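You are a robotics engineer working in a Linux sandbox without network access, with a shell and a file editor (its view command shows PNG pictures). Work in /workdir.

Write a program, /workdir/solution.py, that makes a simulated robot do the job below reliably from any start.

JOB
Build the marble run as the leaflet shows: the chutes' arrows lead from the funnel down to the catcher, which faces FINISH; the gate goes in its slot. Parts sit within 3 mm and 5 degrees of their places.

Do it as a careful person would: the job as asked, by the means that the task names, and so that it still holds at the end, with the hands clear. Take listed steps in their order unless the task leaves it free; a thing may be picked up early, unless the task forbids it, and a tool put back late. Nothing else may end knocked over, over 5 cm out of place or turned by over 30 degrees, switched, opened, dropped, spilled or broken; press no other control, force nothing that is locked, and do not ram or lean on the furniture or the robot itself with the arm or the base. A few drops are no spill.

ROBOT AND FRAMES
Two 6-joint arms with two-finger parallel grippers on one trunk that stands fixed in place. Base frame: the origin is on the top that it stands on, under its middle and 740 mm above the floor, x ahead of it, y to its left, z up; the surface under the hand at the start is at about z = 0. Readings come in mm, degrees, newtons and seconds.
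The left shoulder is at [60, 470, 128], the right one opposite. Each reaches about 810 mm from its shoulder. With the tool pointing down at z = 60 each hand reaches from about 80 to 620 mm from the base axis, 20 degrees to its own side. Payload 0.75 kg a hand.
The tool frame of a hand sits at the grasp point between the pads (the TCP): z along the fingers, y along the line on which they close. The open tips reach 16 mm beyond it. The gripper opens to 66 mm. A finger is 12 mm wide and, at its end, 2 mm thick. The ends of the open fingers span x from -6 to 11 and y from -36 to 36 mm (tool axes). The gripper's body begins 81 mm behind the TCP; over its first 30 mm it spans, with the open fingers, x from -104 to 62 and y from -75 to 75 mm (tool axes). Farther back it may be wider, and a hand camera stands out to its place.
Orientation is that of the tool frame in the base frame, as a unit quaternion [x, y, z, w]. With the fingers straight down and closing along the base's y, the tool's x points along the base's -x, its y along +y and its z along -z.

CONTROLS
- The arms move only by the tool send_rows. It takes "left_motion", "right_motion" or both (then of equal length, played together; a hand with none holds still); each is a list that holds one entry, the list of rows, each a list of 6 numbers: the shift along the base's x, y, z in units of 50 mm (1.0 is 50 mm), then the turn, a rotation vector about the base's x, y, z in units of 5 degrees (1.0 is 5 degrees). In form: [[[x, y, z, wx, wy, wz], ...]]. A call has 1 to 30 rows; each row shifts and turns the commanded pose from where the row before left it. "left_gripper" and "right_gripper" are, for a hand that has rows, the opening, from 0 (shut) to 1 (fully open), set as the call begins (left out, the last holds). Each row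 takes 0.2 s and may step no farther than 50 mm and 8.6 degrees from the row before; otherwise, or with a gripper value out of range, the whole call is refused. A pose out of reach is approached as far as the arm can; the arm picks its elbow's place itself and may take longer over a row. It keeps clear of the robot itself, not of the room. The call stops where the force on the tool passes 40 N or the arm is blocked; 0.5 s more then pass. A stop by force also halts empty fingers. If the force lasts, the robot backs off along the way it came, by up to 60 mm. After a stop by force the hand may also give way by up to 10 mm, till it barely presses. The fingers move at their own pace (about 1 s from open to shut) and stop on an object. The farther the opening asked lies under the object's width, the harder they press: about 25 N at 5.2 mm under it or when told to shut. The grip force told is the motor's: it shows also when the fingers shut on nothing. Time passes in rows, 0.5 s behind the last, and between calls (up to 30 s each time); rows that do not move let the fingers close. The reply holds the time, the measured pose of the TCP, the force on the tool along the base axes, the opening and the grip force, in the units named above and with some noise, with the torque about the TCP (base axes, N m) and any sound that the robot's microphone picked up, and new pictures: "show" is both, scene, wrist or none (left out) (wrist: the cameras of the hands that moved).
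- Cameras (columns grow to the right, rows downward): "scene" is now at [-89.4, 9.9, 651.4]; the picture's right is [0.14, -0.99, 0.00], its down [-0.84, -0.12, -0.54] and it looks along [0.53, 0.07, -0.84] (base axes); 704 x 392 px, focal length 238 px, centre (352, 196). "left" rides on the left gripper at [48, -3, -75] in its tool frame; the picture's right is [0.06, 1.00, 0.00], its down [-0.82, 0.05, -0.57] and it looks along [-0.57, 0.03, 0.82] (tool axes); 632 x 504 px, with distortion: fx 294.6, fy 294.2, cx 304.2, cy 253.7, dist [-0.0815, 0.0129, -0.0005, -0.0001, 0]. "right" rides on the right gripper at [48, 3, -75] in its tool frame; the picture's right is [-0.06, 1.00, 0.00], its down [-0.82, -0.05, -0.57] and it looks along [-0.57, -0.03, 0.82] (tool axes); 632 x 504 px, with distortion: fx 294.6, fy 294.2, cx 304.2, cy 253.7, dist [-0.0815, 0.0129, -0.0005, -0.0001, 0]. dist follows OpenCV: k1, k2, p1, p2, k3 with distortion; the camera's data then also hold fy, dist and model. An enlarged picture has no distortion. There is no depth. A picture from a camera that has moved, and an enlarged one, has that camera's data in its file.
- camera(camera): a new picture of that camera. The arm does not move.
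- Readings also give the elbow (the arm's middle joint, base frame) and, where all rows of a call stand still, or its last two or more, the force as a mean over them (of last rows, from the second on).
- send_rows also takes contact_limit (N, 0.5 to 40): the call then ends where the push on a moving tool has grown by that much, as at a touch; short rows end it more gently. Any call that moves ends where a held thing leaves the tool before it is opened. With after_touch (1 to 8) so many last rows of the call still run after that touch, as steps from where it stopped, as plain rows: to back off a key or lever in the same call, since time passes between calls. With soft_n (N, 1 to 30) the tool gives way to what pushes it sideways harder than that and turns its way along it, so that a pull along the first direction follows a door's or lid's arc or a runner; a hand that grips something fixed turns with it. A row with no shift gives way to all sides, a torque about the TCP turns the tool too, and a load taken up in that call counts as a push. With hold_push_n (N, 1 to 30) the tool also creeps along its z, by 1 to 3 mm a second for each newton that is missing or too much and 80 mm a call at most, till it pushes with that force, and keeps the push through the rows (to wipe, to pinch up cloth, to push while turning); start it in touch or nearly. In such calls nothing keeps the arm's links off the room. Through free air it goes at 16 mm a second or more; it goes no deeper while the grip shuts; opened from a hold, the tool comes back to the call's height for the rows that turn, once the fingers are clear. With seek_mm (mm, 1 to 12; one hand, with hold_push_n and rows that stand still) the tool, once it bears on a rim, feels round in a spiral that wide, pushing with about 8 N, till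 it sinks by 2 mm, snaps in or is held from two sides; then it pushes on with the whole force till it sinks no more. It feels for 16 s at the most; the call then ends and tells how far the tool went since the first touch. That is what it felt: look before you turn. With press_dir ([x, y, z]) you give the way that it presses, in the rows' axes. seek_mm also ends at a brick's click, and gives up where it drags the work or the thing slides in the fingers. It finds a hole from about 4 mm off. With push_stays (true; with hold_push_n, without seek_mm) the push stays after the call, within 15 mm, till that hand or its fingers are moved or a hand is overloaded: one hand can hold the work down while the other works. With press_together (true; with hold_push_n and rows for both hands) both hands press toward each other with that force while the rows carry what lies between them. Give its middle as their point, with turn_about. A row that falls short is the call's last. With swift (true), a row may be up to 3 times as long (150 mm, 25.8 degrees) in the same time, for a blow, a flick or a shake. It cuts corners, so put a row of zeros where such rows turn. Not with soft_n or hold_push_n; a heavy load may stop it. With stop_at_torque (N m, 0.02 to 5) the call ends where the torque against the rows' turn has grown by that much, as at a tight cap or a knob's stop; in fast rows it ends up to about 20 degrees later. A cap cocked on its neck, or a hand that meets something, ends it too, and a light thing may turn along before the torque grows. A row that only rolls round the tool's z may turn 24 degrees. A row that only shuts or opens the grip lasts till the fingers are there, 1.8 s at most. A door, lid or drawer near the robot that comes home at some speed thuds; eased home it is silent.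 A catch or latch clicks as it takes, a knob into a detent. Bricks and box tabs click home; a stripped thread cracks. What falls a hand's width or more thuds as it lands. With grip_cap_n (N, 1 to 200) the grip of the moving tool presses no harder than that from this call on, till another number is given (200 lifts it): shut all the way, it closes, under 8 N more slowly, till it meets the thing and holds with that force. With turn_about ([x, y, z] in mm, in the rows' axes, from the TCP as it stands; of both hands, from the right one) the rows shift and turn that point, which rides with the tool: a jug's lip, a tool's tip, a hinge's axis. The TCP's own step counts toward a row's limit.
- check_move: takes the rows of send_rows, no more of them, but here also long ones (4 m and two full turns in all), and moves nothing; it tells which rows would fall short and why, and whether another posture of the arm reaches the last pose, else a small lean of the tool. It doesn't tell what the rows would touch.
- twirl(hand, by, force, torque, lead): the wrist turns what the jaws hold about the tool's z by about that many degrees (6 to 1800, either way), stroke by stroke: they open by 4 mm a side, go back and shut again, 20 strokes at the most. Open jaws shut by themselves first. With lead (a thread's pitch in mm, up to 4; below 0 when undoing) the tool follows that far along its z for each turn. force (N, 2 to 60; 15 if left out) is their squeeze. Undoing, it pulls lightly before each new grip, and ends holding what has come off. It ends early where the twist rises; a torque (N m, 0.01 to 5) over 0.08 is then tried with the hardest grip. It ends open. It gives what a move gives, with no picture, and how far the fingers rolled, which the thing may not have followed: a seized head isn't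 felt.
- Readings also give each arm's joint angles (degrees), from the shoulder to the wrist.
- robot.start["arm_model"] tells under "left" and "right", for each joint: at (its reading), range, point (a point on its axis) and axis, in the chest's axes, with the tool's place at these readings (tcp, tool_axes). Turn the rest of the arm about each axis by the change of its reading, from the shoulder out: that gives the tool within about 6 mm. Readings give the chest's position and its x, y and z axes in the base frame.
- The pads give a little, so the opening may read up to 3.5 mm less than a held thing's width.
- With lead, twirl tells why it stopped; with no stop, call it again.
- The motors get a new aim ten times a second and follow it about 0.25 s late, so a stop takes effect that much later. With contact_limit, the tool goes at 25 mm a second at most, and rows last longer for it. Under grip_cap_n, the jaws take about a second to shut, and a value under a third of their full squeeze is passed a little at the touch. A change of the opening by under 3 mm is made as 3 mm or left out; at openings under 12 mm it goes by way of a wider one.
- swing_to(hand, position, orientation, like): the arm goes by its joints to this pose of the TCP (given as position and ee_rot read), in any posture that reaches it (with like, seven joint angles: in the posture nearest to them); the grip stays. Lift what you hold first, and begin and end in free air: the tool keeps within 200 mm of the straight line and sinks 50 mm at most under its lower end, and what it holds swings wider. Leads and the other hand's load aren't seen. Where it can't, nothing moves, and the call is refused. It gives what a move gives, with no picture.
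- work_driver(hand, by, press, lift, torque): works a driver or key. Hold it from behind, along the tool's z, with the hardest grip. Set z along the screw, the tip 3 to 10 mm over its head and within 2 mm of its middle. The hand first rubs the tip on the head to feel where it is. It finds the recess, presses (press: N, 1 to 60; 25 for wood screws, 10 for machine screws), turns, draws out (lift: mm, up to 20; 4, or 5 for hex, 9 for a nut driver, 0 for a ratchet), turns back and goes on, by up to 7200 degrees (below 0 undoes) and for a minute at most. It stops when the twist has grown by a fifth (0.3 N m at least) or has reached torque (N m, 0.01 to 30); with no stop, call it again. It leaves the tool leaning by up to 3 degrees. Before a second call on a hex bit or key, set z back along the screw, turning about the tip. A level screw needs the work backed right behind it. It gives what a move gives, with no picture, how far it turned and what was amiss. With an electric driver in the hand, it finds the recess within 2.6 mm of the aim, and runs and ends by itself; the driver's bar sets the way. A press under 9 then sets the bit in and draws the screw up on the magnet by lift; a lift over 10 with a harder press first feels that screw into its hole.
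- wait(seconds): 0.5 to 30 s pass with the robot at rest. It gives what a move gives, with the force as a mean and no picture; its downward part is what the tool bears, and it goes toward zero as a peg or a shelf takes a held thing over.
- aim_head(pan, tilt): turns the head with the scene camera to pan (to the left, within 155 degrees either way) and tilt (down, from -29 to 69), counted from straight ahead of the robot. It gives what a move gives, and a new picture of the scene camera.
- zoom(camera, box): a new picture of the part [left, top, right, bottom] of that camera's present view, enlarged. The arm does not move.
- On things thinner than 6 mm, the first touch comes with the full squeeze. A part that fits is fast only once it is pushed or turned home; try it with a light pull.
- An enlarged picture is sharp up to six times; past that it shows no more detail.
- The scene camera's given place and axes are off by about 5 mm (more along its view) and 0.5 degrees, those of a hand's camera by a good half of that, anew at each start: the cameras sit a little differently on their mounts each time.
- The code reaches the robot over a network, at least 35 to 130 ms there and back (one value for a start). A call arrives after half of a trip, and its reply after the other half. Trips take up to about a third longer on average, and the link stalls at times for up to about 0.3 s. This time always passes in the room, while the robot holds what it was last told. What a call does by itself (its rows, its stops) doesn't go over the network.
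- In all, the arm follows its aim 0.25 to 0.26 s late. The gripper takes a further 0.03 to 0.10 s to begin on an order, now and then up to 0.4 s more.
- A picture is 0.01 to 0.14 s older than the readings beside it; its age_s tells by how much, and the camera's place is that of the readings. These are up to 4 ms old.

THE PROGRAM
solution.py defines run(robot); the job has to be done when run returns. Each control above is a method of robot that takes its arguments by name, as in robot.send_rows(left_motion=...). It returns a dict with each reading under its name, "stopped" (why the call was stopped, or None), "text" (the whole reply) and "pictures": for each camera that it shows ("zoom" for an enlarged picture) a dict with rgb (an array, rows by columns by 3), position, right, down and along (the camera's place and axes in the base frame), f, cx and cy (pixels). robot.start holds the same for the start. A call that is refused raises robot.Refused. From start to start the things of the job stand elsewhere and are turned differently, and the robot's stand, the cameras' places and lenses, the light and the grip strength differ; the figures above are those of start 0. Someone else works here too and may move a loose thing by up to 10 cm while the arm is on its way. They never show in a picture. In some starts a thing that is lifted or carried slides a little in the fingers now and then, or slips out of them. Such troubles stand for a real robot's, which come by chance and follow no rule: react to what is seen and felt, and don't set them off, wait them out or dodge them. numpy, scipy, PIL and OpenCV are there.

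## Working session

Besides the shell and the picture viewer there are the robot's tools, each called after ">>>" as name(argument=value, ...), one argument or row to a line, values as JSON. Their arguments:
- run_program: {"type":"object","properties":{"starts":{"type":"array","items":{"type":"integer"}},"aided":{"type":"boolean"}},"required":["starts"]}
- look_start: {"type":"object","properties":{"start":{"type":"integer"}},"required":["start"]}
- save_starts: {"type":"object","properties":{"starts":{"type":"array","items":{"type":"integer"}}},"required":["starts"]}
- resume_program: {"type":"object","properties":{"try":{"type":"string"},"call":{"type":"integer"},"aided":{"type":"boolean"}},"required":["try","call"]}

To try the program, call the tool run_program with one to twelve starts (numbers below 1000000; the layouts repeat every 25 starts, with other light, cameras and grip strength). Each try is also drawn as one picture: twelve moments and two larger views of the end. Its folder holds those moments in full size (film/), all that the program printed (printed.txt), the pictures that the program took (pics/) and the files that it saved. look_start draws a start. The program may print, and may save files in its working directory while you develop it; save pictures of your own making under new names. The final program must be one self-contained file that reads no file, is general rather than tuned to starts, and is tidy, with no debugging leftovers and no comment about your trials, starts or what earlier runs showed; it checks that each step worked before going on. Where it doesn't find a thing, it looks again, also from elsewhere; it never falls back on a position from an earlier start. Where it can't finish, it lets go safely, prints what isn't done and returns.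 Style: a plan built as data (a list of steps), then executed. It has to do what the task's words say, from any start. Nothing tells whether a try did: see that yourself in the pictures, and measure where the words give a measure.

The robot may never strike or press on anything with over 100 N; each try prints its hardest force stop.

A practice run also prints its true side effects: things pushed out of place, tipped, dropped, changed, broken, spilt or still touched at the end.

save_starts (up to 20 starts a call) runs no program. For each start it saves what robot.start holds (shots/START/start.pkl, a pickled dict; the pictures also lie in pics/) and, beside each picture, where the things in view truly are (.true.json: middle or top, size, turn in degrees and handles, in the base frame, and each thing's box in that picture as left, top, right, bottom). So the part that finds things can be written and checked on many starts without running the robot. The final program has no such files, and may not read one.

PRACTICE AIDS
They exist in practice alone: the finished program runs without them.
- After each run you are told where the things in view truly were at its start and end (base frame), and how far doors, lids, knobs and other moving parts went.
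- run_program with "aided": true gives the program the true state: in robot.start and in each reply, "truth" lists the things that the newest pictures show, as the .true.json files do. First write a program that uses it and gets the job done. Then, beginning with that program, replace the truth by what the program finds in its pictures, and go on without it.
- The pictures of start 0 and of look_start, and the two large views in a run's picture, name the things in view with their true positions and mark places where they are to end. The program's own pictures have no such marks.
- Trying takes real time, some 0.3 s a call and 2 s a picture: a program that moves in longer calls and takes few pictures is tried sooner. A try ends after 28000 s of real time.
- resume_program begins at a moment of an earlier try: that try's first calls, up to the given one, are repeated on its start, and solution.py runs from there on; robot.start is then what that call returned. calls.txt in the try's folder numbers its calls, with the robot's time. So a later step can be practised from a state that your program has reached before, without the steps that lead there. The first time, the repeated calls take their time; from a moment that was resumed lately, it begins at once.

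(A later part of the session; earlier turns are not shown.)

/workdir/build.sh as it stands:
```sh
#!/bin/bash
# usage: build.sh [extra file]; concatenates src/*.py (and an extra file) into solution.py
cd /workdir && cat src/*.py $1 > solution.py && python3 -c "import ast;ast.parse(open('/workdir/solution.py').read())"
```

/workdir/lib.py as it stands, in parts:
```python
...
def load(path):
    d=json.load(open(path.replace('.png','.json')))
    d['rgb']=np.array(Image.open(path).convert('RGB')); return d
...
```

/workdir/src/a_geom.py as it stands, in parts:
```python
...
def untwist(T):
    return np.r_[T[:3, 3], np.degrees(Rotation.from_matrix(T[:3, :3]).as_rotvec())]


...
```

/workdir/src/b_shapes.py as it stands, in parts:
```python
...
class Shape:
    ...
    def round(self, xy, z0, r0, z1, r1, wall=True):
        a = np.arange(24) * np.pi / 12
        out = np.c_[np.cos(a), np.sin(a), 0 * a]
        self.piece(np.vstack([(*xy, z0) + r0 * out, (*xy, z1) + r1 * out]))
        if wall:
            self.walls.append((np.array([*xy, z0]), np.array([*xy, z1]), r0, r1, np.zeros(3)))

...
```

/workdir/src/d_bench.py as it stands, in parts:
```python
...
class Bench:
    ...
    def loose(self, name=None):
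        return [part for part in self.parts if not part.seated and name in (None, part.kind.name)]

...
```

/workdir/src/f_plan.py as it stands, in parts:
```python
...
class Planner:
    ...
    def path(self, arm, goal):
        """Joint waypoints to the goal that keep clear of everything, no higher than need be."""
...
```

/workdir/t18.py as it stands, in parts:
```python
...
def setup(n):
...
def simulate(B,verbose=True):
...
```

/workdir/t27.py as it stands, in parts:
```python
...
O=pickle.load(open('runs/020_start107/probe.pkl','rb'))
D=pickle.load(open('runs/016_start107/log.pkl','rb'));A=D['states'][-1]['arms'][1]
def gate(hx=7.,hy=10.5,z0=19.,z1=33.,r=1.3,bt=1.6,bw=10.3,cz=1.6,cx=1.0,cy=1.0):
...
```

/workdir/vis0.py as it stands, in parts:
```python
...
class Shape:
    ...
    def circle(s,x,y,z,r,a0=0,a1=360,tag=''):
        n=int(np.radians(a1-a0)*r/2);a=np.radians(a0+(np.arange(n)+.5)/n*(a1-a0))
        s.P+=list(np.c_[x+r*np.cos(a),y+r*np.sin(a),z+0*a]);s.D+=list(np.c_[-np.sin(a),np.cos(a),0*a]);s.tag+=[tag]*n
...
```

```bash
cd /workdir && cat src/f_plan.py
```

```text
# ---------------------------------------------------------------- choosing grips and paths

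HOVER = 48.0


@dataclass(frozen=True)
class Skew:
    """How far a hand that is short of room stands aside of a grip, and turned; closing, the fingers square the part."""
    aside: float = 0.0
    turn: float = 0.0

    def tool(self, T, grip):
        square = T @ grip.T
        return stepped(square, np.r_[self.aside * square[:3, 1], 0, 0, self.turn])

    def opening(self, grip):
        return min(grip.opening + 2 * abs(self.aside) + 0.3 * abs(self.turn), 66)


SQUARE = Skew()
SKEWS = [Skew(aside, turn) for aside in (0, 10, -10) for turn in (0, 10, -10, 20, -20)]


@dataclass
class Stance:
    """How a hand stands at a part: the part's pose as the grip counts it, and the joint angles there and above."""
    T: np.ndarray
    q: np.ndarray
    hover: np.ndarray
    cost: float
    skew: Skew = SQUARE


@dataclass
class Move:
    """One pick and place; it is final where it ends in the marble run rather than on the top."""
    part: Part
    arm: Arm
    grip: Grip
    take: Stance
    put: Stance
    final: bool
    cost: float


def short_of(value, wanted, unit):
    return (max(wanted - value, 0) / unit) ** 2


def awkwardness(q):
    return (short_of(q[2], 50, 20) + short_of(q[4], 35, 12) + short_of(-q[4], -110, 8) + (q[3] / 70) ** 2
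            + short_of(-abs(q[5]), -135, 20) + (q[5] / 250) ** 2)


class Planner:
    def __init__(self, bench, arms):
        self.bench, self.arms, self.failures = bench, arms, []

    def crowding(self, arm, q, opening, obstacles):
        fingers, body = arm.balls(q, opening)
        floor = np.where(self.bench.over_board(fingers[:, :3]), PLATE, 0)
        near = fingers[fingers[:, 2] - floor > 8]
        tips = obstacles.clearance(near if floor.any() and len(near) < len(fingers) else fingers, 12)
        bulk = min(obstacles.clearance(body, 25), 2 * (body[:, 2] - body[:, 3]).min())
        leeway = arm.leeway(q, opening)
        if (fingers[:, 2] - floor).min() < 0.5 or tips < 1 or bulk < 3 or leeway < -10:
            return np.inf
        clutter = self.bench.clutter.clearance(np.vstack([fingers, body]), 8)
        return short_of(tips, 12, 4) + short_of(bulk, 25, 8) + short_of(clutter, 8, 5) + short_of(leeway, 10, 4)

    def stance(self, arm, kind, T, grip, obstacles, limit=np.inf, skews=(SQUARE,)):
        """The best way for an arm to take that grip on a part at pose T, if there is one that costs under limit."""
        reachable = []
        for twin, skew in itertools.product(kind.twins, skews):
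            tool = skew.tool(T @ twin, grip)
            q = arm.joints_for(tool, 3) if tool[2, 2] < -0.3 and abs(tool[2, 1]) < 0.3 else None
            hover = None if q is None else arm.joints_for(shifted(tool, HOVER * UP), 1)
            if hover is not None and abs(hover - q).max() < 35:
                failed = sum(who is arm and np.linalg.norm(difference(tool, where)) < 25 for who, where in self.failures)
                cost = (awkwardness(q) + awkwardness(hover)) / 2 + 40 * tool[2, 1] ** 2 + 4 * failed
                if skew != SQUARE:
                    fingers = placed(inv(T @ twin) @ tool, hand_balls(round(skew.opening(grip)))[0])
                    cost += 3 + (skew.turn / 10) ** 2 if kind.shape.clearance(fingers) > 3 else np.inf
                reachable.append(Stance(T @ twin, q, hover, cost, skew))
        best = None
        for stance in sorted(reachable, key=lambda s: s.cost):
            if stance.cost < limit:
                stance.cost += self.crowding(arm, stance.q, stance.skew.opening(grip), obstacles)
                if stance.cost < limit:
                    best, limit = stance, stance.cost
        return best

    def stances(self, kind, T, obstacles, skews=(SQUARE,)):
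        found = {(arm, grip): self.stance(arm, kind, T, grip, obstacles, skews=skews)
                 for arm in self.arms for grip in kind.grips}
        return {key: stance for key, stance in found.items() if stance}

    def takes(self, part, obstacles):
        """The ways to pick a part up; skewed ones too, where the square ones are all poor."""
        found = self.stances(part.kind, part.T, obstacles)
        if all(stance.cost > 10 for stance in found.values()):
            found = self.stances(part.kind, part.T, obstacles, SKEWS)
        return found

    def cheapest(self, kind, T, obstacles, partners, limit):
        """Of the arms and grips that serve at the other end, the one best at pose T too: (cost, arm, grip, stance)."""
        best = None
        for (arm, grip), other in sorted(partners.items(), key=lambda item: item[1].cost + item[0][1].oddness):
            sunk = other.cost + grip.oddness
            stance = self.stance(arm, kind, T, grip, obstacles, limit - sunk) if sunk < limit else None
            if stance:
                limit = sunk + stance.cost
                best = limit, arm, grip, stance
        return best

    def free_places(self, kind, rest, obstacles, count):
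        """Poses in which a part can be set down on a clear patch of the top, with what their tightness costs."""
        rng, bench, yaws = np.random.default_rng(len(self.failures)), self.bench, np.arange(0, 360, 15)
        T0 = kind.lying(rest, 0, np.zeros(3))
        for _ in range(20 * count):
            place = rng.uniform(40, 560), np.clip(rng.normal(0, 170), -340, 340), 0
            T = pose(place, rot("z", rng.choice(yaws))) @ T0
            balls = placed(T, kind.balls)
            gap = min(obstacles.clearance(balls, 35), bench.clutter.clearance(balls, 35))
            if gap > 12 and not bench.over_board(balls[:, :3], 12).any() and bench.on_top(balls[:, :3]).all():
                yield T, short_of(gap, 35, 15)
                count -= 1
                if not count:
                    return

    def by_way_of_the_top(self, part, takes, puts, obstacles, limit):
        """The first of two moves, which sets the part down for the other hand or for another grip."""
        kind, best = part.kind, None
        for T, cost in self.free_places(kind, kind.rests[0], obstacles, 260):
            second = self.cheapest(kind, T, obstacles, puts, limit - cost)
            first = second and self.cheapest(kind, T, obstacles, takes, limit - cost - second[0])
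            if first:
                limit, (_, arm, grip, stance) = cost + first[0] + second[0], first
                best = Move(part, arm, grip, takes[arm, grip], stance, False, limit + 7)
        return best

    def aside(self, part, takes=None):
        """A move that leaves a part nearer to its usual way up, or else just elsewhere."""
        kind, obstacles = part.kind, self.bench.obstacles(without=part)
        takes = takes or self.takes(part, obstacles)
        for rest in kind.rests:
            options = [(found[0] + cost, *found[1:]) for T, cost in self.free_places(kind, rest, obstacles, 60)
                       if (found := self.cheapest(kind, T, obstacles, takes, np.inf))]
            if options:
                cost, arm, grip, stance = min(options, key=lambda option: option[0])
                return Move(part, arm, grip, takes[arm, grip], stance, False, cost + 30)
        return None

    def move(self, part, goal):
        """The next move that brings a part towards its goal, or None."""
        obstacles = self.bench.obstacles(without=part)
        takes, puts = self.takes(part, obstacles), self.stances(part.kind, goal, obstacles)
        puts = {(arm, grip): stance for (arm, grip), stance in puts.items() if grip.firm}
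        if not takes or not puts:
            return None
        moves = [Move(part, arm, grip, take, puts[arm, grip], True, take.cost + puts[arm, grip].cost + grip.oddness)
                 for (arm, grip), take in takes.items() if (arm, grip) in puts]
        best = min(moves, key=lambda move: move.cost, default=None)
        limit = best.cost - 7 if best else np.inf
        if limit > min(s.cost for s in takes.values()) + min(s.cost for s in puts.values()):
            best = self.by_way_of_the_top(part, takes, puts, obstacles, limit) or best
        return best or self.aside(part, takes)

    def gap_at(self, arm, q, obstacles):
        """The room around an arm, allowing for what it holds to slide down, and for a loose part to be anywhere."""
        balls = np.vstack(arm.balls(q, arm.gap))
        load = placed(arm.tool_at(q) @ arm.hold, arm.held.kind.balls) if arm.held else balls[:0]
        floor = min((balls[:, 2] - balls[:, 3]).min(), load[:, 2].min(initial=np.inf)) - 25
        return min(obstacles.clearance(np.vstack([balls, load, load - [0, 0, 18, 0]]), 30), floor,
                   arm.leeway(q, arm.gap) + 10)

    def raised(self, arm, q):
        """Joint angles higher and higher above q, drawn in where the arm is too short, and the tucked posture."""
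        T, steps = arm.tool_at(q), [[]]
        inward = (arm.shoulder - T[:3, 3]) * [1, 1, 0] / np.linalg.norm((arm.shoulder - T[:3, 3])[:2])
        for rise in (30, 70, 120, 180):
            for pull in (0, 0.3, 0.7, 1.2, -0.3, -0.7):
                up = arm.joints_for(shifted(T, rise * (UP + pull * inward)), 1)
                if up is not None and abs(up - q).max() < 60:
                    steps.append([up])
                    break
        return steps + [steps[-1] + [np.r_[q[0], arm.park[1:5], q[5]]]]

    def path(self, arm, goal):
        """Joint waypoints to the goal that keep clear of everything, no higher than need be."""
        obstacles = self.bench.obstacles(without=arm.held)
        ends = [self.gap_at(arm, q, obstacles) for q in (arm.q, goal)]
        pairs = itertools.product(enumerate(self.raised(arm, arm.q)), enumerate(self.raised(arm, goal)))
        best, widest = None, -np.inf
        for (_, leaving), (_, coming) in sorted(pairs, key=lambda pair: pair[0][0] + pair[1][0]):
            path, least = [arm.q, *leaving, *coming[::-1], goal], np.inf
            for a, b in zip(path, path[1:]):
                for q in np.linspace(a, b, int(abs(b - a) @ [8, 8, 7, 3, 3, 1.5] / 22) + 2)[1:]:
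                    if least > widest:
                        wanted = min(24, *[gap - 2 + 0.25 * np.linalg.norm((arm.tool_at(q) - arm.tool_at(end))[:2, 3])
                                           for gap, end in zip(ends, (arm.q, goal))])
                        least = min(least, self.gap_at(arm, q, obstacles) - wanted)
            if least >= 0:
                return path[1:]
            if least > widest:
                best, widest = path[1:], least
        if widest < -16:
            raise Trouble("no clear path")
        return best

    def viewpoints(self, arm, target, count):
        """Up to count postures from which the hand's camera sees the target from a short way off."""
        rng, obstacles, found = np.random.default_rng(0), self.bench.obstacles(), []
        for _ in range(16 * count if np.linalg.norm(target - arm.shoulder) < 750 else 0):
            R = (rot("z", heading(target - arm.shoulder)) @ rot("x", rng.uniform(-22, 22))
                 @ pointing(target, 0, rng.uniform(-10, 40))[:3, :3] @ rot("z", rng.uniform(-140, 140)))
            eye = target - R @ [-0.4, 0, 0.92] * rng.uniform(200, 280)
            q = arm.joints_for(pose(eye - R @ arm.lens[:3, 3], R), 8)
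            if (q is not None and q[2] > 40 and arm.tool_at(q)[2, 3] > 130 and len(found) < count
                    and not obstacles.hides(target[None], eye, 0)[0] and self.gap_at(arm, q, obstacles) >= 30):
                found.append(q)
        return sorted(found, key=awkwardness)

    def varied_viewpoints(self, arm, target, count):
        """Viewpoints that are as unlike each other as may be."""
        found = self.viewpoints(arm, target, 150)
        chosen = found[:1]
        while len(chosen) < min(count, len(found)):
            chosen.append(max(found, key=lambda q: min(np.linalg.norm((q - c) * [2, 1, 1, 1, 1, 0.5]) for c in chosen)))
        return chosen[:1] + sorted(chosen[1:], key=lambda q: q[5])
```

```bash
cd /workdir && head -c 29000 src/g_build.py
```

```text
# ---------------------------------------------------------------- the job

@dataclass(frozen=True)
class Step:
    """A part, its storey, and its socket or the sockets that it runs from and to.

    In mm: rise is its height over the storey's floor and entry how deep it goes in; it has to be within play of
    its place before it is lowered, and to end no more than slack above it.
    """
    kind: str
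    storey: int
    sockets: str
    rise: float = 0.0
    entry: float = SPIGOT
    play: float = 0.8
    slack: float = 1.7

    def goal(self):
        """The part's pose in the board's frame. What stands on one socket faces FINISH, at the board's -x edge."""
        ends = np.array([SOCKETS[name] for name in self.sockets])
        yaw = heading(ends[-1] - ends[0]) if len(ends) > 1 else 180
        return pose((*ends.mean(0), SOCKET_TOP - SPIGOT + STOREY * self.storey + self.rise), rot("z", yaw))

    def perches(self):
        """Where the part may be left on the marble run: at its place or, if it goes in a slot, lying by it."""
        lying = [pose((x, 0, self.entry + 7), rot("y", tilt)) @ pose((0, 0, -26))
                 for x in range(-30, 31, 12) for tilt in (90, -90)]
        return [self.goal() @ T for T in [np.eye(4)] + lying * bool(self.rise)]

    def __str__(self):
        return f"{self.kind} on {' to '.join(self.sockets)}, storey {self.storey}"


# Socket A is the one by FINISH, B the one beside it, and C the far one.
PLAN = [
    Step("catcher", 0, "A"), Step("column", 0, "B"), Step("column", 0, "C"),
    Step("blue chute", 1, "CA"), Step("column", 1, "B"),
    Step("red chute", 2, "BC"), Step("column", 2, "A"),
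    Step("purple chute", 3, "AB"), Step("column", 3, "C"),
    Step("green chute", 4, "CA"),
    Step("gate", 4, "CA", rise=SLOT_FLOOR, entry=13.0, play=0.5, slack=3.0), Step("funnel", 5, "C"),
]


def supports(step):
    """The steps whose parts this step's part stands on."""
    earlier = [other for other in PLAN[:PLAN.index(step)] if not other.rise]
    return {[other for other in earlier if socket in other.sockets][-1] for socket in step.sockets if step.storey}


class Builder:
    def __init__(self, robot):
        self.robot, self.bench = robot, Bench(make_kinds())
        self.arms = [Arm(robot, side) for side in ("left", "right")]
        self.planner, self.done, self.board_seen = Planner(self.bench, self.arms), {}, None

    def pending(self):
        return [step for step in PLAN if step not in self.done]

    # ---- getting about

    def travel(self, arm, goal, **options):
        """Take an arm to a posture, with the other arm out of its way."""
        for other in self.arms:
            if other is not arm and other.q[0] * other.park[0] < -200:
                other.follow(self.planner.path(other, other.park * [0, 1, 1, 1, 1, 1]))
        arm.follow(self.planner.path(arm, goal), **options)

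    def park(self):
        """Swing both arms out of the scene camera's view."""
        for arm in self.arms:
            if abs(arm.q - arm.park).max() > 4 and self.bench.board is None:
                arm.follow([np.r_[arm.q[0], arm.park[1:5], arm.q[5]], arm.park])
            elif abs(arm.q - arm.park).max() > 4:
                arm.follow(self.planner.path(arm, arm.park))

    # ---- taking stock

    def scene(self, pan, tilt):
        """A sharp picture of the whole view of the scene camera, put together from enlarged tiles."""
        height, width = self.robot.aim_head(pan=pan, tilt=tilt)["pictures"]["scene"]["rgb"].shape[:2]
        w, h = width // 4, height // 4
        tiles = [[self.robot.zoom(camera="scene", box=[i * w, j * h, (i + 1) * w, (j + 1) * h])["pictures"]["zoom"]
                  for i in range(4)] for j in range(4)]
        view = View({**tiles[0][0], "rgb": np.vstack([np.hstack([tile["rgb"] for tile in row]) for row in tiles])})
        view.balance()
        return view

    def missing(self):
        """How many parts of each kind are neither built in nor known to lie somewhere."""
        names = [step.kind for step in self.pending()]
        counts = {name: names.count(name) - len(self.bench.loose(name)) for name in self.bench.kinds}
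        return {name: count for name, count in counts.items() if count > 0}

    def find_missing(self, view, doubted=()):
        for name, count in self.missing().items():
            places = [self.bench.board @ T for step in self.pending() for T in step.perches()
                      if step.kind == name and self.done and supports(step) <= set(self.done)]
            self.bench.find(view, self.bench.kinds[name], count, places, doubted)

    def check_built(self, view):
        """Strike out the steps whose parts are seen to be gone."""
        for step in reversed(PLAN):
            part = self.done.get(step)
            if part and not any(step in supports(other) for other in self.done):
                fit = sight(view, part.kind, [(part.T, (2, 2, 2, 1, 1, 2))], self.bench.others(part))
                if fit.count > 40 and fit.match < 0.35:
                    self.bench.parts.remove(self.done.pop(step))

    def survey(self):
        """Take stock anew with the scene camera. Parts that it cannot see are taken to be where they last were."""
        bench = self.bench
        self.park()
        for pan, tilt in ((0, 60), (-15, 52), (15, 66)):
            bench.view = self.scene(pan, tilt)
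            if bench.find_board(bench.view):
                break
        else:
            raise Trouble("the board is not to be seen")
        if bench.leaflet is None:
            bench.find_surroundings(bench.view)
        before, bench.parts = bench.loose(), list(self.done.values())
        self.check_built(bench.view)
        self.find_missing(bench.view, bench.vacated)
        for part in before:
            if part.kind.name in self.missing() and part.apart_from(bench.parts):
                bench.parts.append(part)
        bench.find_clutter(bench.view)

    def look_about(self):
        """Search with the hands' cameras, where a part was last and where the scene camera does not see."""
        bench = self.bench
        lost = [part.middle for part in bench.vacated if part.kind.name in self.missing()][-1:]
        places = bench.unseen_places()
        places = places[np.argsort(np.linalg.norm(places - (lost or [bench.board[:3, 3]])[0], axis=1))]
        places, looks = np.vstack([*[(*p[:2], PLATE + 12) for p in lost], places]), 0
        while self.missing() and len(places) and looks < 20:
            target, places = places[0], places[1:]
            options = [(arm, q) for arm in self.arms for q in self.planner.viewpoints(arm, target, 6)[:1]]
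            if options:
                arm, q = min(options, key=lambda option: awkwardness(option[1]))
                self.travel(arm, q, opening=66, show="wrist")
                view, looks = arm.look(), looks + 1
                self.find_missing(view)
                central = np.linalg.norm(view.pixels(places) - view.centre, axis=1) < 0.7 * view.f[0]
                places = places[~(central & view.sees(places, bench.fixtures() + bench.others()))]

    def calibrate(self, arm):
        """Learn, from sights of the board and of the fingers, where the hand truly is for given readings."""
        bench, spread = self.bench, np.array([22, 22, 8, 3, 3, 3])
        for q in self.planner.varied_viewpoints(arm, bench.board[:3, 3] + (PLATE + 1) * UP, 7):
            self.travel(arm, q, opening=66, show="wrist")
            view = arm.look()
            if not arm.sights:
                view.balance()
                arm.gain = view.gain
            fit = Fit(bench.board)
            for shrink in (1, 0.5, 0.25):
                if fit.match < 0.8:
                    closer = locate(view, bench.board_shape, fit.T, shrink * spread / (1 + len(arm.sights)), bench.others())
                    fit = max(fit, closer, key=lambda f: f.match)
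            if fit.match > 0.6:
                arm.learn_errors(view, bench.board, fit)
        if len(arm.sights) < 4:
            raise Trouble(f"the {arm.side} camera does not find the board")
        for opening, spread in ((66, 3), (36, 1.5)):
            if opening < 66:
                arm.set_fingers(opening, show="wrist")
            view = arm.look()
            view.blockers = []
            fit = locate(view, make_fingers(round(arm.gap, 1)), arm.tool, spread * np.array([1, 1, 1, 0.1, 0.1, 0.1]))
            if fit.match > 0.6:
                arm.adopt(arm.errors, inv(fit.T) @ view.T)

    # ---- close looks

    def sight_loose(self, view, part, T, first):
        """The pose of a loose part near T, or None. It also settles which way a chute's arrow points."""
        spreads = [loosely(T, 5, 1.5, 0.5, 3), loosely(T, 8, 4, 4, 8)] if first else [loosely(T, 1.5, 1.5, 0.5, 1.5)]
        ways = [T, T @ pose(R=rot("z", 180))] if "chute" in part.kind.name else [T]
        fits = [sight(view.near, part.kind, [(way, spread) for spread in spreads], self.bench.others(part))
                for way in ways]
        fit = max(fits, key=lambda fit: fit.match)
        return fit.T if fit.match > 0.5 else None

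    def sight_held(self, arm, view):
        """See how the part sits in the fingers now."""
        if not arm.holds():
            raise Trouble(f"the {arm.held.kind.name} is not in the fingers")
        square, last = arm.tool @ arm.grip.squared(arm.hold), arm.tool @ arm.hold
        R = np.square(arm.hold[:3, :3].T)
        guesses = [(T, np.sqrt(np.r_[R @ np.square(shift), R @ np.square(turn)])) for T, shift, turn in (
            (square, (1, 0.4, 1), (0.5, 1.5, 0.5)), (last, (2, 1, 2), (3, 3, 3)),
            (shifted(square, -8 * UP), (6, 1, 6), (3, 8, 3)), (shifted(last, -12 * UP), (9, 2, 9), (8, 16, 8)))]
        fit = sight(view.near, arm.held.kind, guesses)
        if fit.match < 0.5:
            raise Trouble(f"the {arm.held.kind.name} sits askew in the fingers")
        arm.hold = inv(arm.tool) @ fit.T
        return fit.T

    def sight_place(self, view, move, step, T):
        """The place for a move's part, which is now at pose T, as this view and the last ones show the marble run."""
        bench, part, below = self.bench, move.part, [self.done[other] for other in supports(step)]
        blockers = [(part.kind.shape, T)] + [(other.kind.shape, other.T) for other in bench.loose() if other is not part]
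        for spread in np.outer((1, 3), (1.5, 1.5, 1.5, 0.3, 0.3, 0.3)):
            fit = locate(view, bench.structure(), self.board_seen, spread, blockers)
            if fit.match > 0.6 or fit.count < 15:
                if below:
                    fit = refine(view.near, bench.structure(below), fit.T, fit.T, (0.5, 0.5, 0.3, 0.1, 0.1, 0.2),
                                 bench.others(part, *below) + blockers[:1], (2, 2) if view.near is view else (4, 3, 2))
                self.board_seen = fit.T
                return fit.T @ inv(bench.board) @ move.put.T
        raise Trouble("the marble run is not as it was")

    # ---- handling

    def take(self, move):
        """Pick a part up; tells False where it lies otherwise than the move was planned for."""
        arm, part, grip, T, skew = move.arm, move.part, move.grip, move.take.T, move.take.skew
        self.travel(arm, move.take.hover, opening=skew.opening(grip), show="wrist")
        for turn in itertools.count():
            view = arm.look(part)
            T = self.sight_loose(view, part, T, first=not turn)
            if T is None:
                self.bench.forget(part)
                if turn or not self.bench.find(view, part.kind, 1):
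                    raise Trouble(f"the {part.kind.name} is not where it was")
                return False
            part.T, tool = T, skew.tool(T, grip)
            if np.linalg.norm(difference(T, move.take.T)) > (25 if turn else 14):
                if turn:
                    arm.rise(HOVER)
                return False
            if turn and np.linalg.norm(difference(arm.tool, tool)[:3]) < 1.8 + 0.4 * turn:
                break
            if turn == 8:
                raise Trouble(f"the {arm.side} hand does not get to the {part.kind.name}")
            heights = (0,) if turn else (HOVER - 12, 0)
            arm.reach(*[shifted(tool, height * UP) for height in heights], pace=12, show="wrist")
        arm.set_fingers(0)
        arm.held, arm.grip, arm.hold = part, grip, grip.squared(inv(arm.tool) @ T)
        arm.rise(HOVER - 6)
        if not arm.holds():
            raise Trouble(f"the {part.kind.name} is not in the fingers")
        return True

    def let_go(self, arm, **options):
        arm.held.T, arm.held = arm.tool @ arm.hold, None
        arm.set_fingers(arm.grip.opening)
        arm.rise(HOVER - 6, **options)

    def has_room(self, arm, tool):
        q = arm.joints_for(tool)
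        return q is not None and self.planner.crowding(arm, q, arm.gap, self.bench.obstacles(without=arm.held)) < np.inf

    def set_down(self, arm, stance):
        """Put the held part on the top: as planned or, where it has slid too far for that, as it hangs."""
        self.travel(arm, stance.hover, show="wrist")
        try:
            self.sight_held(arm, arm.look())
        except Trouble:
            if not arm.holds():
                raise
        tool = stance.T @ inv(arm.hold)
        if not self.has_room(arm, tool):
            tool = arm.tool_at(stance.q)
            tool = shifted(tool, UP * max(-moved(tool @ arm.hold, arm.held.kind.shape.corners())[:, 2].min(), 2))
        arm.reach(shifted(tool, 14 * UP), pace=12)
        arm.press(shifted(tool, -3 * UP))
        self.let_go(arm)

    def line_up(self, move, step, aside):
        """Bring the held part just over its place, or so far aside of it; returns the tool's pose to seat it."""
        arm, kind = move.arm, move.part.kind
        for turn in range(9):
            view = arm.look()
            T = self.sight_held(arm, view)
            place = self.sight_place(view, move, step, T) @ pose((aside, 0, 0))
            tool, miss = place @ inv(arm.hold), moved(T, kind.feet) - moved(place, kind.feet)
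            if np.linalg.norm(miss[:, :2], axis=1).max() < step.play + 0.1 * turn and miss[:, 2].max() < step.entry + 9:
                break
            if not self.has_room(arm, tool):
                raise Trouble(f"the {kind.name} has slid too far in the fingers")
            heights = (step.entry + 18, step.entry + 5) if miss[:, 2].min() > step.entry + 22 else (step.entry + 4.5,)
            arm.reach(*[shifted(tool, height * UP) for height in heights], pace=10, show="wrist")
        return tool

    def press_home(self, move, step, tool):
        """Lower the held part into its place, harder if it sticks on the way, and tell whether it got there."""
        arm, feet = move.arm, move.part.kind.feet
        for heights in ((step.entry - 3, -5), (-14,)):
            arm.press(*[shifted(tool, height * UP) for height in heights], show="wrist")
            view = arm.look()
            T = self.sight_held(arm, view)
            place = self.sight_place(view, move, step, T)
            miss, tool = moved(T, feet) - moved(place, feet), place @ inv(arm.hold)
            if np.linalg.norm(miss[:, :2], axis=1).max() > 3.5 or miss[:, 2].min() > step.entry - 2:
                break
            if miss[:, 2].max() < step.slack:
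                return True
        arm.reach(shifted(arm.tool, (step.entry + 8) * UP), pace=8, show="wrist")
        return False

    def seat(self, move, step):
        """Put the held part in its place, let go, and see that it stays there."""
        arm, part, self.board_seen = move.arm, move.part, self.bench.board
        self.travel(arm, move.put.hover, show="wrist")
        if not any(self.press_home(move, step, self.line_up(move, step, aside)) for aside in (0, 1.2, -1.2, 2.4, -2.4)):
            raise Trouble(f"the {step.kind} does not go in")
        self.let_go(arm, show="wrist")
        view = arm.look(part)
        place = self.sight_place(view, move, step, part.T)
        guesses = [(place, (0.7, 0.7, 1.5, 1, 1, 1)), (place, (3, 3, 4, 5, 5, 5))]
        fit = sight(view.near, part.kind, guesses, self.bench.others(part))
        if fit.match < 0.5:
            self.bench.parts.remove(part)
            raise Trouble(f"the {step.kind} has not stayed in its place")
        off = untwist(inv(place) @ fit.T)
        if np.linalg.norm(off[:2]) < 2.2 and off[2] < step.slack + 0.5 and np.linalg.norm(off[3:]) < 4:
            part.T, part.seated, self.done[step] = move.put.T, True, part
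        else:
            part.T = fit.T

    # ---- carrying the plan out

    def next_move(self, step):
        """The move that best furthers a step: of its part, or else of a part that is in the way."""
        bench = self.bench
        parts = bench.loose(step.kind)
        goals = [bench.board @ other.goal() for other in self.pending() if other.kind == step.kind]

        def strain(part, T):
            shoulder = min((arm.shoulder for arm in self.arms), key=lambda p: np.linalg.norm(p - part.middle))
            return np.linalg.norm((T[:3, 3] - shoulder)[:2]) ** 3

        def total_strain(part):
            rest = [other for other in parts if other is not part]
            return min(sum(map(strain, (part, *order), goals)) for order in itertools.permutations(rest))

        best = None
        for part in sorted(parts, key=lambda part: (not bench.over_board(part.middle, 10), total_strain(part))):
            move = self.planner.move(part, goals[0])
            if move and (best is None or move.cost < best.cost - 5):
                best = move
            if best and (best.cost < 6 or bench.over_board(best.part.middle, 10)):
                break
        near = [other for other in bench.loose() if other not in parts and (bench.over_board(other.middle, 10) or any(
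            np.linalg.norm(other.middle - part.middle) < other.kind.radius + part.kind.radius + 30 for part in parts))]
        for other in near:
            best = best or self.planner.aside(other)
        if best is None:
            raise Trouble(f"there is no {step.kind} within reach")
        return best

    def advance(self, step):
        """Make one move towards a step."""
        move = self.next_move(step)
        stance = move.take
        try:
            if self.take(move):
                stance = move.put
                if move.final:
                    self.seat(move, step)
                else:
                    self.set_down(move.arm, move.put)
        except Trouble:
            self.planner.failures.append((move.arm, stance.T @ move.grip.T))
            raise

    def free_hands(self):
        """Set down what is still held, and draw the hands up from wherever they were stopped."""
        for arm in self.arms:
            if arm.held and not arm.holds():
                arm.held.T = arm.tool @ arm.hold
                self.bench.parts.remove(arm.held)
                self.bench.vacated.append(Part(arm.held.kind, shifted(arm.held.T, 100 * UP)))
                arm.held = None
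            if arm.tool[2, 3] < 260 and abs(arm.q[1:5] - arm.park[1:5]).max() > 4:
                arm.rise(30)
            if arm.held:
                move = self.planner.aside(arm.held, {(arm, arm.grip): Stance(arm.tool @ arm.hold, arm.q, arm.q, 0)})
                if move is None:
                    raise Trouble(f"there is no room to set the {arm.held.kind.name} down")
                self.set_down(arm, move.put)

    def take_stock(self):
        """Get to know where everything is, and where the hands truly are."""
        self.free_hands()
        self.survey()
        for arm in self.arms:
            if len(arm.sights) < 4:
                self.calibrate(arm)
        self.bench.base = pose(np.mean([arm.base[:3, 3] for arm in self.arms], axis=0))
        self.look_about()
        self.bench.vacated = []

    def build(self):
        """Work through the plan, and take stock at the start, after each trouble and at the end."""
        troubles, sure = 0, False
        for _ in range(5 * len(PLAN)):
            try:
                if not sure or not self.pending():
                    self.take_stock()
                    sure = True
                if not self.pending():
                    return
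                self.advance(self.pending()[0])
            except Trouble as trouble:
                print("Trouble:", trouble)
                troubles, sure = troubles + 1, False
                if troubles > 10:
                    return

    def finish(self):
        """Leave the hands empty and clear."""
        for _ in range(3):
            try:
                self.free_hands()
                return self.park()
            except Trouble as trouble:
                print("Trouble:", trouble)


def run(robot):
    builder = Builder(robot)
    builder.build()
    builder.finish()
    for step in builder.pending():
        print("Not done:", step)
    if not builder.pending():
        print("The marble run is built.")
```

```bash
cd /workdir && cat t18.py && cat lib.py | head -60 && cat ed.py && nproc && ls runs | tail -12 && ./L 107 "MOVE|survey"
```

```text
import sys,time
from lib import *
class R:
    def __init__(s,n): s.start=pickle.load(open(f'shots/{n}/start.pkl','rb'))
def setup(n):
    B=Builder(R(n));b=B.bench;things={}
    for c in ('scene','left','right'):
        for x in json.load(open(f'shots/{n}/pics/000_{c}.true.json'))['things']: things[x['name'],tuple(x['centre'])]=x
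    ch=[]
    for (name,c),x in things.items():
        k={'tower column':'column','marble catcher':'catcher','start funnel':'funnel','start gate':'gate'}.get(name)
        if k:
            kind=b.kinds[k];b.parts.append(Part(kind,kind.lying(kind.rests[0],x['yaw']+(90 if k=='gate' and 0 else 0),np.array([c[0],c[1],0.]))))
        if name=='marble chute': ch.append(x)
        if name=='marble run board': b.board=pose((c[0],c[1],0))
        if name=='marble run leaflet': b.leaflet=pose((c[0]-89,c[1],0),rot('z',x['yaw']+90))
    if b.board is None: b.board=pose((285,-70,0))
    if b.leaflet is None: b.leaflet=pose((b.board[0,3]+190,-70,0))
    ch.sort(key=lambda x:-x['centre'][1]);L=sorted(ch[:2],key=lambda x:x['centre'][0]);Rr=sorted(ch[2:],key=lambda x:x['centre'][0])
    for x,col in zip(L+Rr,('blue','purple','red','green')):
        kind=b.kinds[col+' chute'];b.parts.append(Part(kind,kind.lying(kind.rests[0],x['yaw'],np.array([*x['centre'][:2],0.]))))
    b.wall=b.board[0,3]+405
    b.top=ConvexHull([[-150,-750],[b.wall,-750],[b.wall,900],[-150,900]]).equations
    for a in B.arms: a.q=a.park.astype(float)
    return B
def simulate(B,verbose=True):
    out=[];b=B.bench
    for it in range(30):
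        if not B.pending(): break
        step=B.pending()[0];t=time.time()
        try:
            m=B.next_move(step);arm=m.arm;arm.gap=m.grip.opening
            for o in B.arms:
                if o is not arm: o.q=o.park.astype(float)
            B.planner.path(arm,m.take.hover);arm.q=m.take.hover;arm.held,arm.hold,arm.gap=m.part,inv(m.grip.T),m.grip.width
            B.planner.path(arm,m.put.hover);arm.q=m.put.hover;arm.held=None
        except Trouble as e: out.append(f'!!{step.kind}:{e}');break
        m.part.T=m.put.T
        if m.final: m.part.seated=True;B.done[step]=m.part
        out.append(f"{m.part.kind.name[:3]}{arm.side[0].upper()}{'' if m.final else '*'}{m.cost:.0f}"+(f'({time.time()-t:.0f}s)' if time.time()-t>6 else '')+('' if m.take.skew==SQUARE else str(m.take.skew)))
    return ' '.join(out)
if __name__=='__main__':
    print({k:len(v.grips) for k,v in make_kinds().items()})
    for n in map(int,sys.argv[1:]):
        B=setup(n);print(n,B.missing(),simulate(B),flush=True)
import json,pickle,glob
from PIL import Image
for f in ('a_geom','b_shapes','c_vision','d_bench','e_arm','f_plan','g_build'): exec(open(f'/workdir/src/{f}.py').read())
np.set_printoptions(precision=2,suppress=True,linewidth=200)
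def load(path):
    d=json.load(open(path.replace('.png','.json')))
    d['rgb']=np.array(Image.open(path).convert('RGB')); return d
def draw(v,items,k=1,box=None,blockers=(),gamma=1):
    im=cv2.resize((255*(v.rgb/255.)**gamma).astype(np.uint8),None,fx=k,fy=k,interpolation=cv2.INTER_CUBIC).copy()
    for sh,T in items:
        P,D=outline(v,sh,T,blockers)
        if len(P)<1: continue
        uv,n,_=linearised(v,T,P,D);off,m=v.nearest_edges(uv,n,2)
        for p,g in zip(uv,(abs(off)<1.1)&(m>2)): cv2.circle(im,tuple(int(x) for x in np.round((p+.5)*k-.5)),1,(0,255,255) if g else (255,0,255),-1)
    if box is not None: im=im[max(0,int(box[1]*k)):int(box[3]*k),max(0,int(box[0]*k)):int(box[2]*k)]
    return im
def crop(v,sh,T,size=400,**kw):
    uv=v.pixels(moved(T,sh.corners()));c=(uv.min(0)+uv.max(0))/2;h=(uv.max(0)-uv.min(0)).max()/2*1.1+4;k=size/2/h
    im=draw(v,[(sh,T)],k,**kw);return cv2.getRectSubPix(im,(size,size),tuple(c*k))
def sheet(ims,cols,out='pics/m1.png'):
    h=max(i.shape[0] for i in ims);w=max(i.shape[1] for i in ims);M=np.zeros((h*((len(ims)+cols-1)//cols),w*cols,3),np.uint8)
    for k,i in enumerate(ims): M[k//cols*h:k//cols*h+i.shape[0],k%cols*w:k%cols*w+i.shape[1]]=i
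    Image.fromarray(M).save(out)
def toolpose(r,h): return pose(r[h+'_position'],Rotation.from_quat(r[h+'_ee_rot']).as_matrix())
def mosaic(tiles):
    v=View(tiles[0]);v.rgb=np.vstack([np.hstack([t['rgb'] for t in tiles[4*j:4*j+4]]) for j in range(4)]);v.balance();return v
def sub(p,*pairs):
    p=p if '.' in p else __import__('glob').glob(f'/workdir/src/{p}_*.py')[0]
    s=open(p).read()
    for a,b in pairs:
        assert s.count(a)==1,(p,a,s.count(a))
        s=s.replace(a,b)
    open(p,'w').write(s)
def between(p,a,b,new):
    p=p if '.' in p else __import__('glob').glob(f'/workdir/src/{p}_*.py')[0]
    s=open(p).read();i=s.index(a);j=s.index(b,i) if b else len(s)
    open(p,'w').write(s[:i]+new+s[j:])
2
013_start53
014_start50
014_start51
015_start4
016_start104
016_start107
016_start113
016_start118
017_start104
018_start104
019_start104
020_start107grep: runs/020_start107/log.txt: No such file or directory
```

```bash
cd /workdir && grep -E "MOVE|survey" runs/016_start107/log.txt | cut -c1-330; cat > t29.py <<'E'
from t18 import *
B=setup(7);print(untwist(B.bench.board), [(p.kind.name,p.middle) for p in B.bench.parts])
print(simulate(B))
print([(p.kind.name,p.middle) for p in B.bench.loose()])
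E
python3 t29.py
```

```text
[ 21   13s] survey 33s board [ 331.4 -166.1   -0. ] leaflet [ 536.8 -166.6    0.1] wall 732 done 0 missing {'column': 1} | funnel(434,9,16) catcher(104,-37,18) column(184,-329,20) column(540,111,19) column(426,232,19) column(341,-519,20) gate(243,-418,7 t90) blue(177,192,19) red(373,-373,20) purple(354,123,19) green(485,-538,19)
[ 45  155s] MOVE catcher(104,-37,18) -> A0 right cost 0.5 (0.3,0.2) lean 0,0 plan 0s
[ 81  210s] survey 31s board [ 331.4 -166.1   -0. ] leaflet [ 536.8 -166.6    0.1] wall 732 done 0 missing {} | funnel(434,9,16) catcher(99,-212,19) column(184,-329,20) column(540,111,19) column(427,232,19) column(341,-519,20) gate(243,-418,7 t90) blue(177,192,19) red(374,-373,19) purple(354,123,18) green(485,-538,19) column(121
[ 81  210s] MOVE catcher(99,-212,19) -> A0 right cost 0.4 (0.3,0.1) lean 0,0 plan 0s
[ 96  276s] MOVE column(184,-329,20) -> B0 right cost 0.8 (0.0,0.8) lean 0,0 plan 1s
[108  304s] MOVE column(540,111,19) -> C0 left cost 4.7 (0.8,1.2) lean 50,50 plan 0s
[129  348s] MOVE blue(177,192,19) -> CA1 right cost 1.9 (0.5,0.4) lean 30,30 plan 0s
[142  383s] MOVE column(341,-519,20) -> B1 right cost 1.5 (0.0,1.4) lean 10,10 plan 1s
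[152  409s] MOVE red(374,-373,19) -> BC2 right cost 0.4 (0.4,0.0) lean 0,0 plan 0s
[163  438s] MOVE column(427,232,19) -> A2 left cost 2.7 (0.0,2.2) lean 20,20 plan 1s
[174  468s] MOVE purple(354,123,18) -> AB3 right cost 1.8 (0.7,0.2) lean 30,30 plan 0s
[209  526s] survey 20s board [ 331.4 -166.1   -0. ] leaflet [ 536.8 -166.6    0.1] wall 732 done 7 missing {} | funnel(432,11,16) gate(243,-418,7 t90) purple(99,198,20) green(486,-537,19) column(121,-576,19)
[209  526s] MOVE purple(99,198,20) -> AB3 right cost 3.0 (1.6,0.4) lean 30,30 plan 0s
[220  577s] MOVE column(121,-576,19) -> C3 right cost 2.7 (0.7,1.6) lean 20,20 plan 1s
[233  612s] MOVE green(486,-537,19) -> CA4 right cost 0.2 (0.1,0.2) lean 0,0 plan 0s
[248  646s] MOVE gate(243,-418,7 t90) -> CA4 right cost 3.8 (1.9,1.9) lean 35,55 plan 0s
[260  678s] MOVE funnel(432,11,16) -> C5 right cost 3.9 (0.8,0.3) lean 50,50 plan 0s
[291  721s] survey 3s board [ 331.4 -166.1   -0. ] leaflet [ 536.8 -166.6    0.1] wall 732 done 12 missing {} | 
[285. -70.   0.   0.   0.   0.] [('column', array([ 188., -333.,   20.])), ('column', array([ 124., -583.,   20.])), ('column', array([ 344., -523.,   20.])), ('column', array([543., 107.,  20.])), ('column', array([429., 228.,  20.])), ('catcher', array([106., -41.,  20.])), ('funnel', array([437.,   5.,  16.])), ('gate', array([ 247., -422.,    7.])), ('blue chute', array([179., 189.,  20.])), ('purple chute', array([356., 119.,  20.])), ('red chute', array([ 377., -377.,   20.])), ('green chute', array([ 487., -541.,   20.]))]
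catL0 colR1 colR2 bluL1 colR2 redR0 colL2 purL2 !!column:there is no column within reach
[('column', array([543., 107.,  20.])), ('funnel', array([437.,   5.,  16.])), ('gate', array([ 247., -422.,    7.])), ('green chute', array([ 487., -541.,   20.]))]
```

```bash
cd /workdir && cat > show.py <<'E'
"""show.py START n1 n2 ... : hand pictures of those calls with the fits drawn; env Z=zoom box half size"""
import sys,os,glob,json,pickle,numpy as np,cv2
from PIL import Image
def open_run(start):
    run=sorted(glob.glob(f'runs/*_start{start}'))[-1] if not os.path.isdir(str(start)) else start
    D=pickle.load(open(run+'/log.pkl','rb'));files={}
    for key,ns in D['pics'].items():
        ps=sorted((p for p in glob.glob(run+f'/pics/*_{key}.png') if not p.split('/')[-1].startswith('000')),key=lambda p:int(p.split('/')[-1].split('_')[0]))
        if len(ps)!=len(ns): print('mismatch',key,len(ps),len(ns))
        files.update(zip(ns,ps))
    return run,D,files
def one(n):
    p=files[n];j=json.load(open(p.replace('.png','.json')));im=np.array(Image.open(p).convert('RGB'))
    Z=int(os.environ.get('Z',0));k=int(os.environ.get('S',400))/(2*Z) if Z else 0.8
    fs=[f for f in D['fits'] if f['n']==n]
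    g=float(os.environ.get('G',.8))
    im=cv2.resize((255*(im/255.)**g).astype(np.uint8),None,fx=k,fy=k,interpolation=cv2.INTER_CUBIC)
    c=np.array([j['cx'],j['cy']])-.5;mid=c
    best={}
    for f in fs:
        if f['match']>=best.get(f['colour'],dict(match=-1))['match']: best[f['colour']]=f
    for f in best.values():
        if f['colour'] and len(f['uv']): mid=(f['uv'].min(0)+f['uv'].max(0))/2+c
        if not os.environ.get('RAW'):
            for q in f['uv']+c: cv2.circle(im,tuple(int(x) for x in np.round((q+.5)*k-.5)),1,(255,0,255) if f['colour'] else (0,255,255),-1)
    if Z: im=cv2.getRectSubPix(im,(int(2*Z*k),)*2,tuple(map(float,mid*k)))
    cv2.putText(im,str(n)+' '+' '.join(f"{f['match']:.2f}" for f in best.values()),(5,18),0,.6,(255,255,255),2);return im
if __name__=='__main__':
    run,D,files=open_run(sys.argv[1])
    ims=[one(int(a)) for a in sys.argv[2:]];cols=min(len(ims),int(os.environ.get('C',3)))
    h=max(i.shape[0] for i in ims);w=max(i.shape[1] for i in ims);M=np.zeros((h*((len(ims)+cols-1)//cols),w*cols,3),np.uint8)
    for k,i in enumerate(ims): M[k//cols*h:k//cols*h+i.shape[0],k%cols*w:k%cols*w+i.shape[1]]=i
    Image.fromarray(M).save('pics/m1.png')
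E
ls runs/016_start107/pics | head -50 | tr '\n' ' '; ls runs/016_start107; cp -r src bak/src_3; ./build.sh devlog.py
```

```text
000_left.json 000_left.png 000_right.json 000_right.png 000_scene.json 000_scene.png 006_scene.json 006_scene.png 007_zoom.json 007_zoom.png 008_zoom.json 008_zoom.png 009_zoom.json 009_zoom.png 010_zoom.json 010_zoom.png 011_zoom.json 011_zoom.png 012_zoom.json 012_zoom.png 013_zoom.json 013_zoom.png 014_zoom.json 014_zoom.png 015_zoom.json 015_zoom.png 016_zoom.json 016_zoom.png 017_zoom.json 017_zoom.png 018_zoom.json 018_zoom.png 019_zoom.json 019_zoom.png 020_zoom.json 020_zoom.png 021_zoom.json 021_zoom.png 022_zoom.json 022_zoom.png 025_left.json 025_left.png 026_left.json 026_left.png 028_left.json 028_left.png 029_left.json 029_left.png 031_left.json 031_left.png calls.txt
film
film.png
log.pkl
log.txt
pics
printed.txt
solution.py
```

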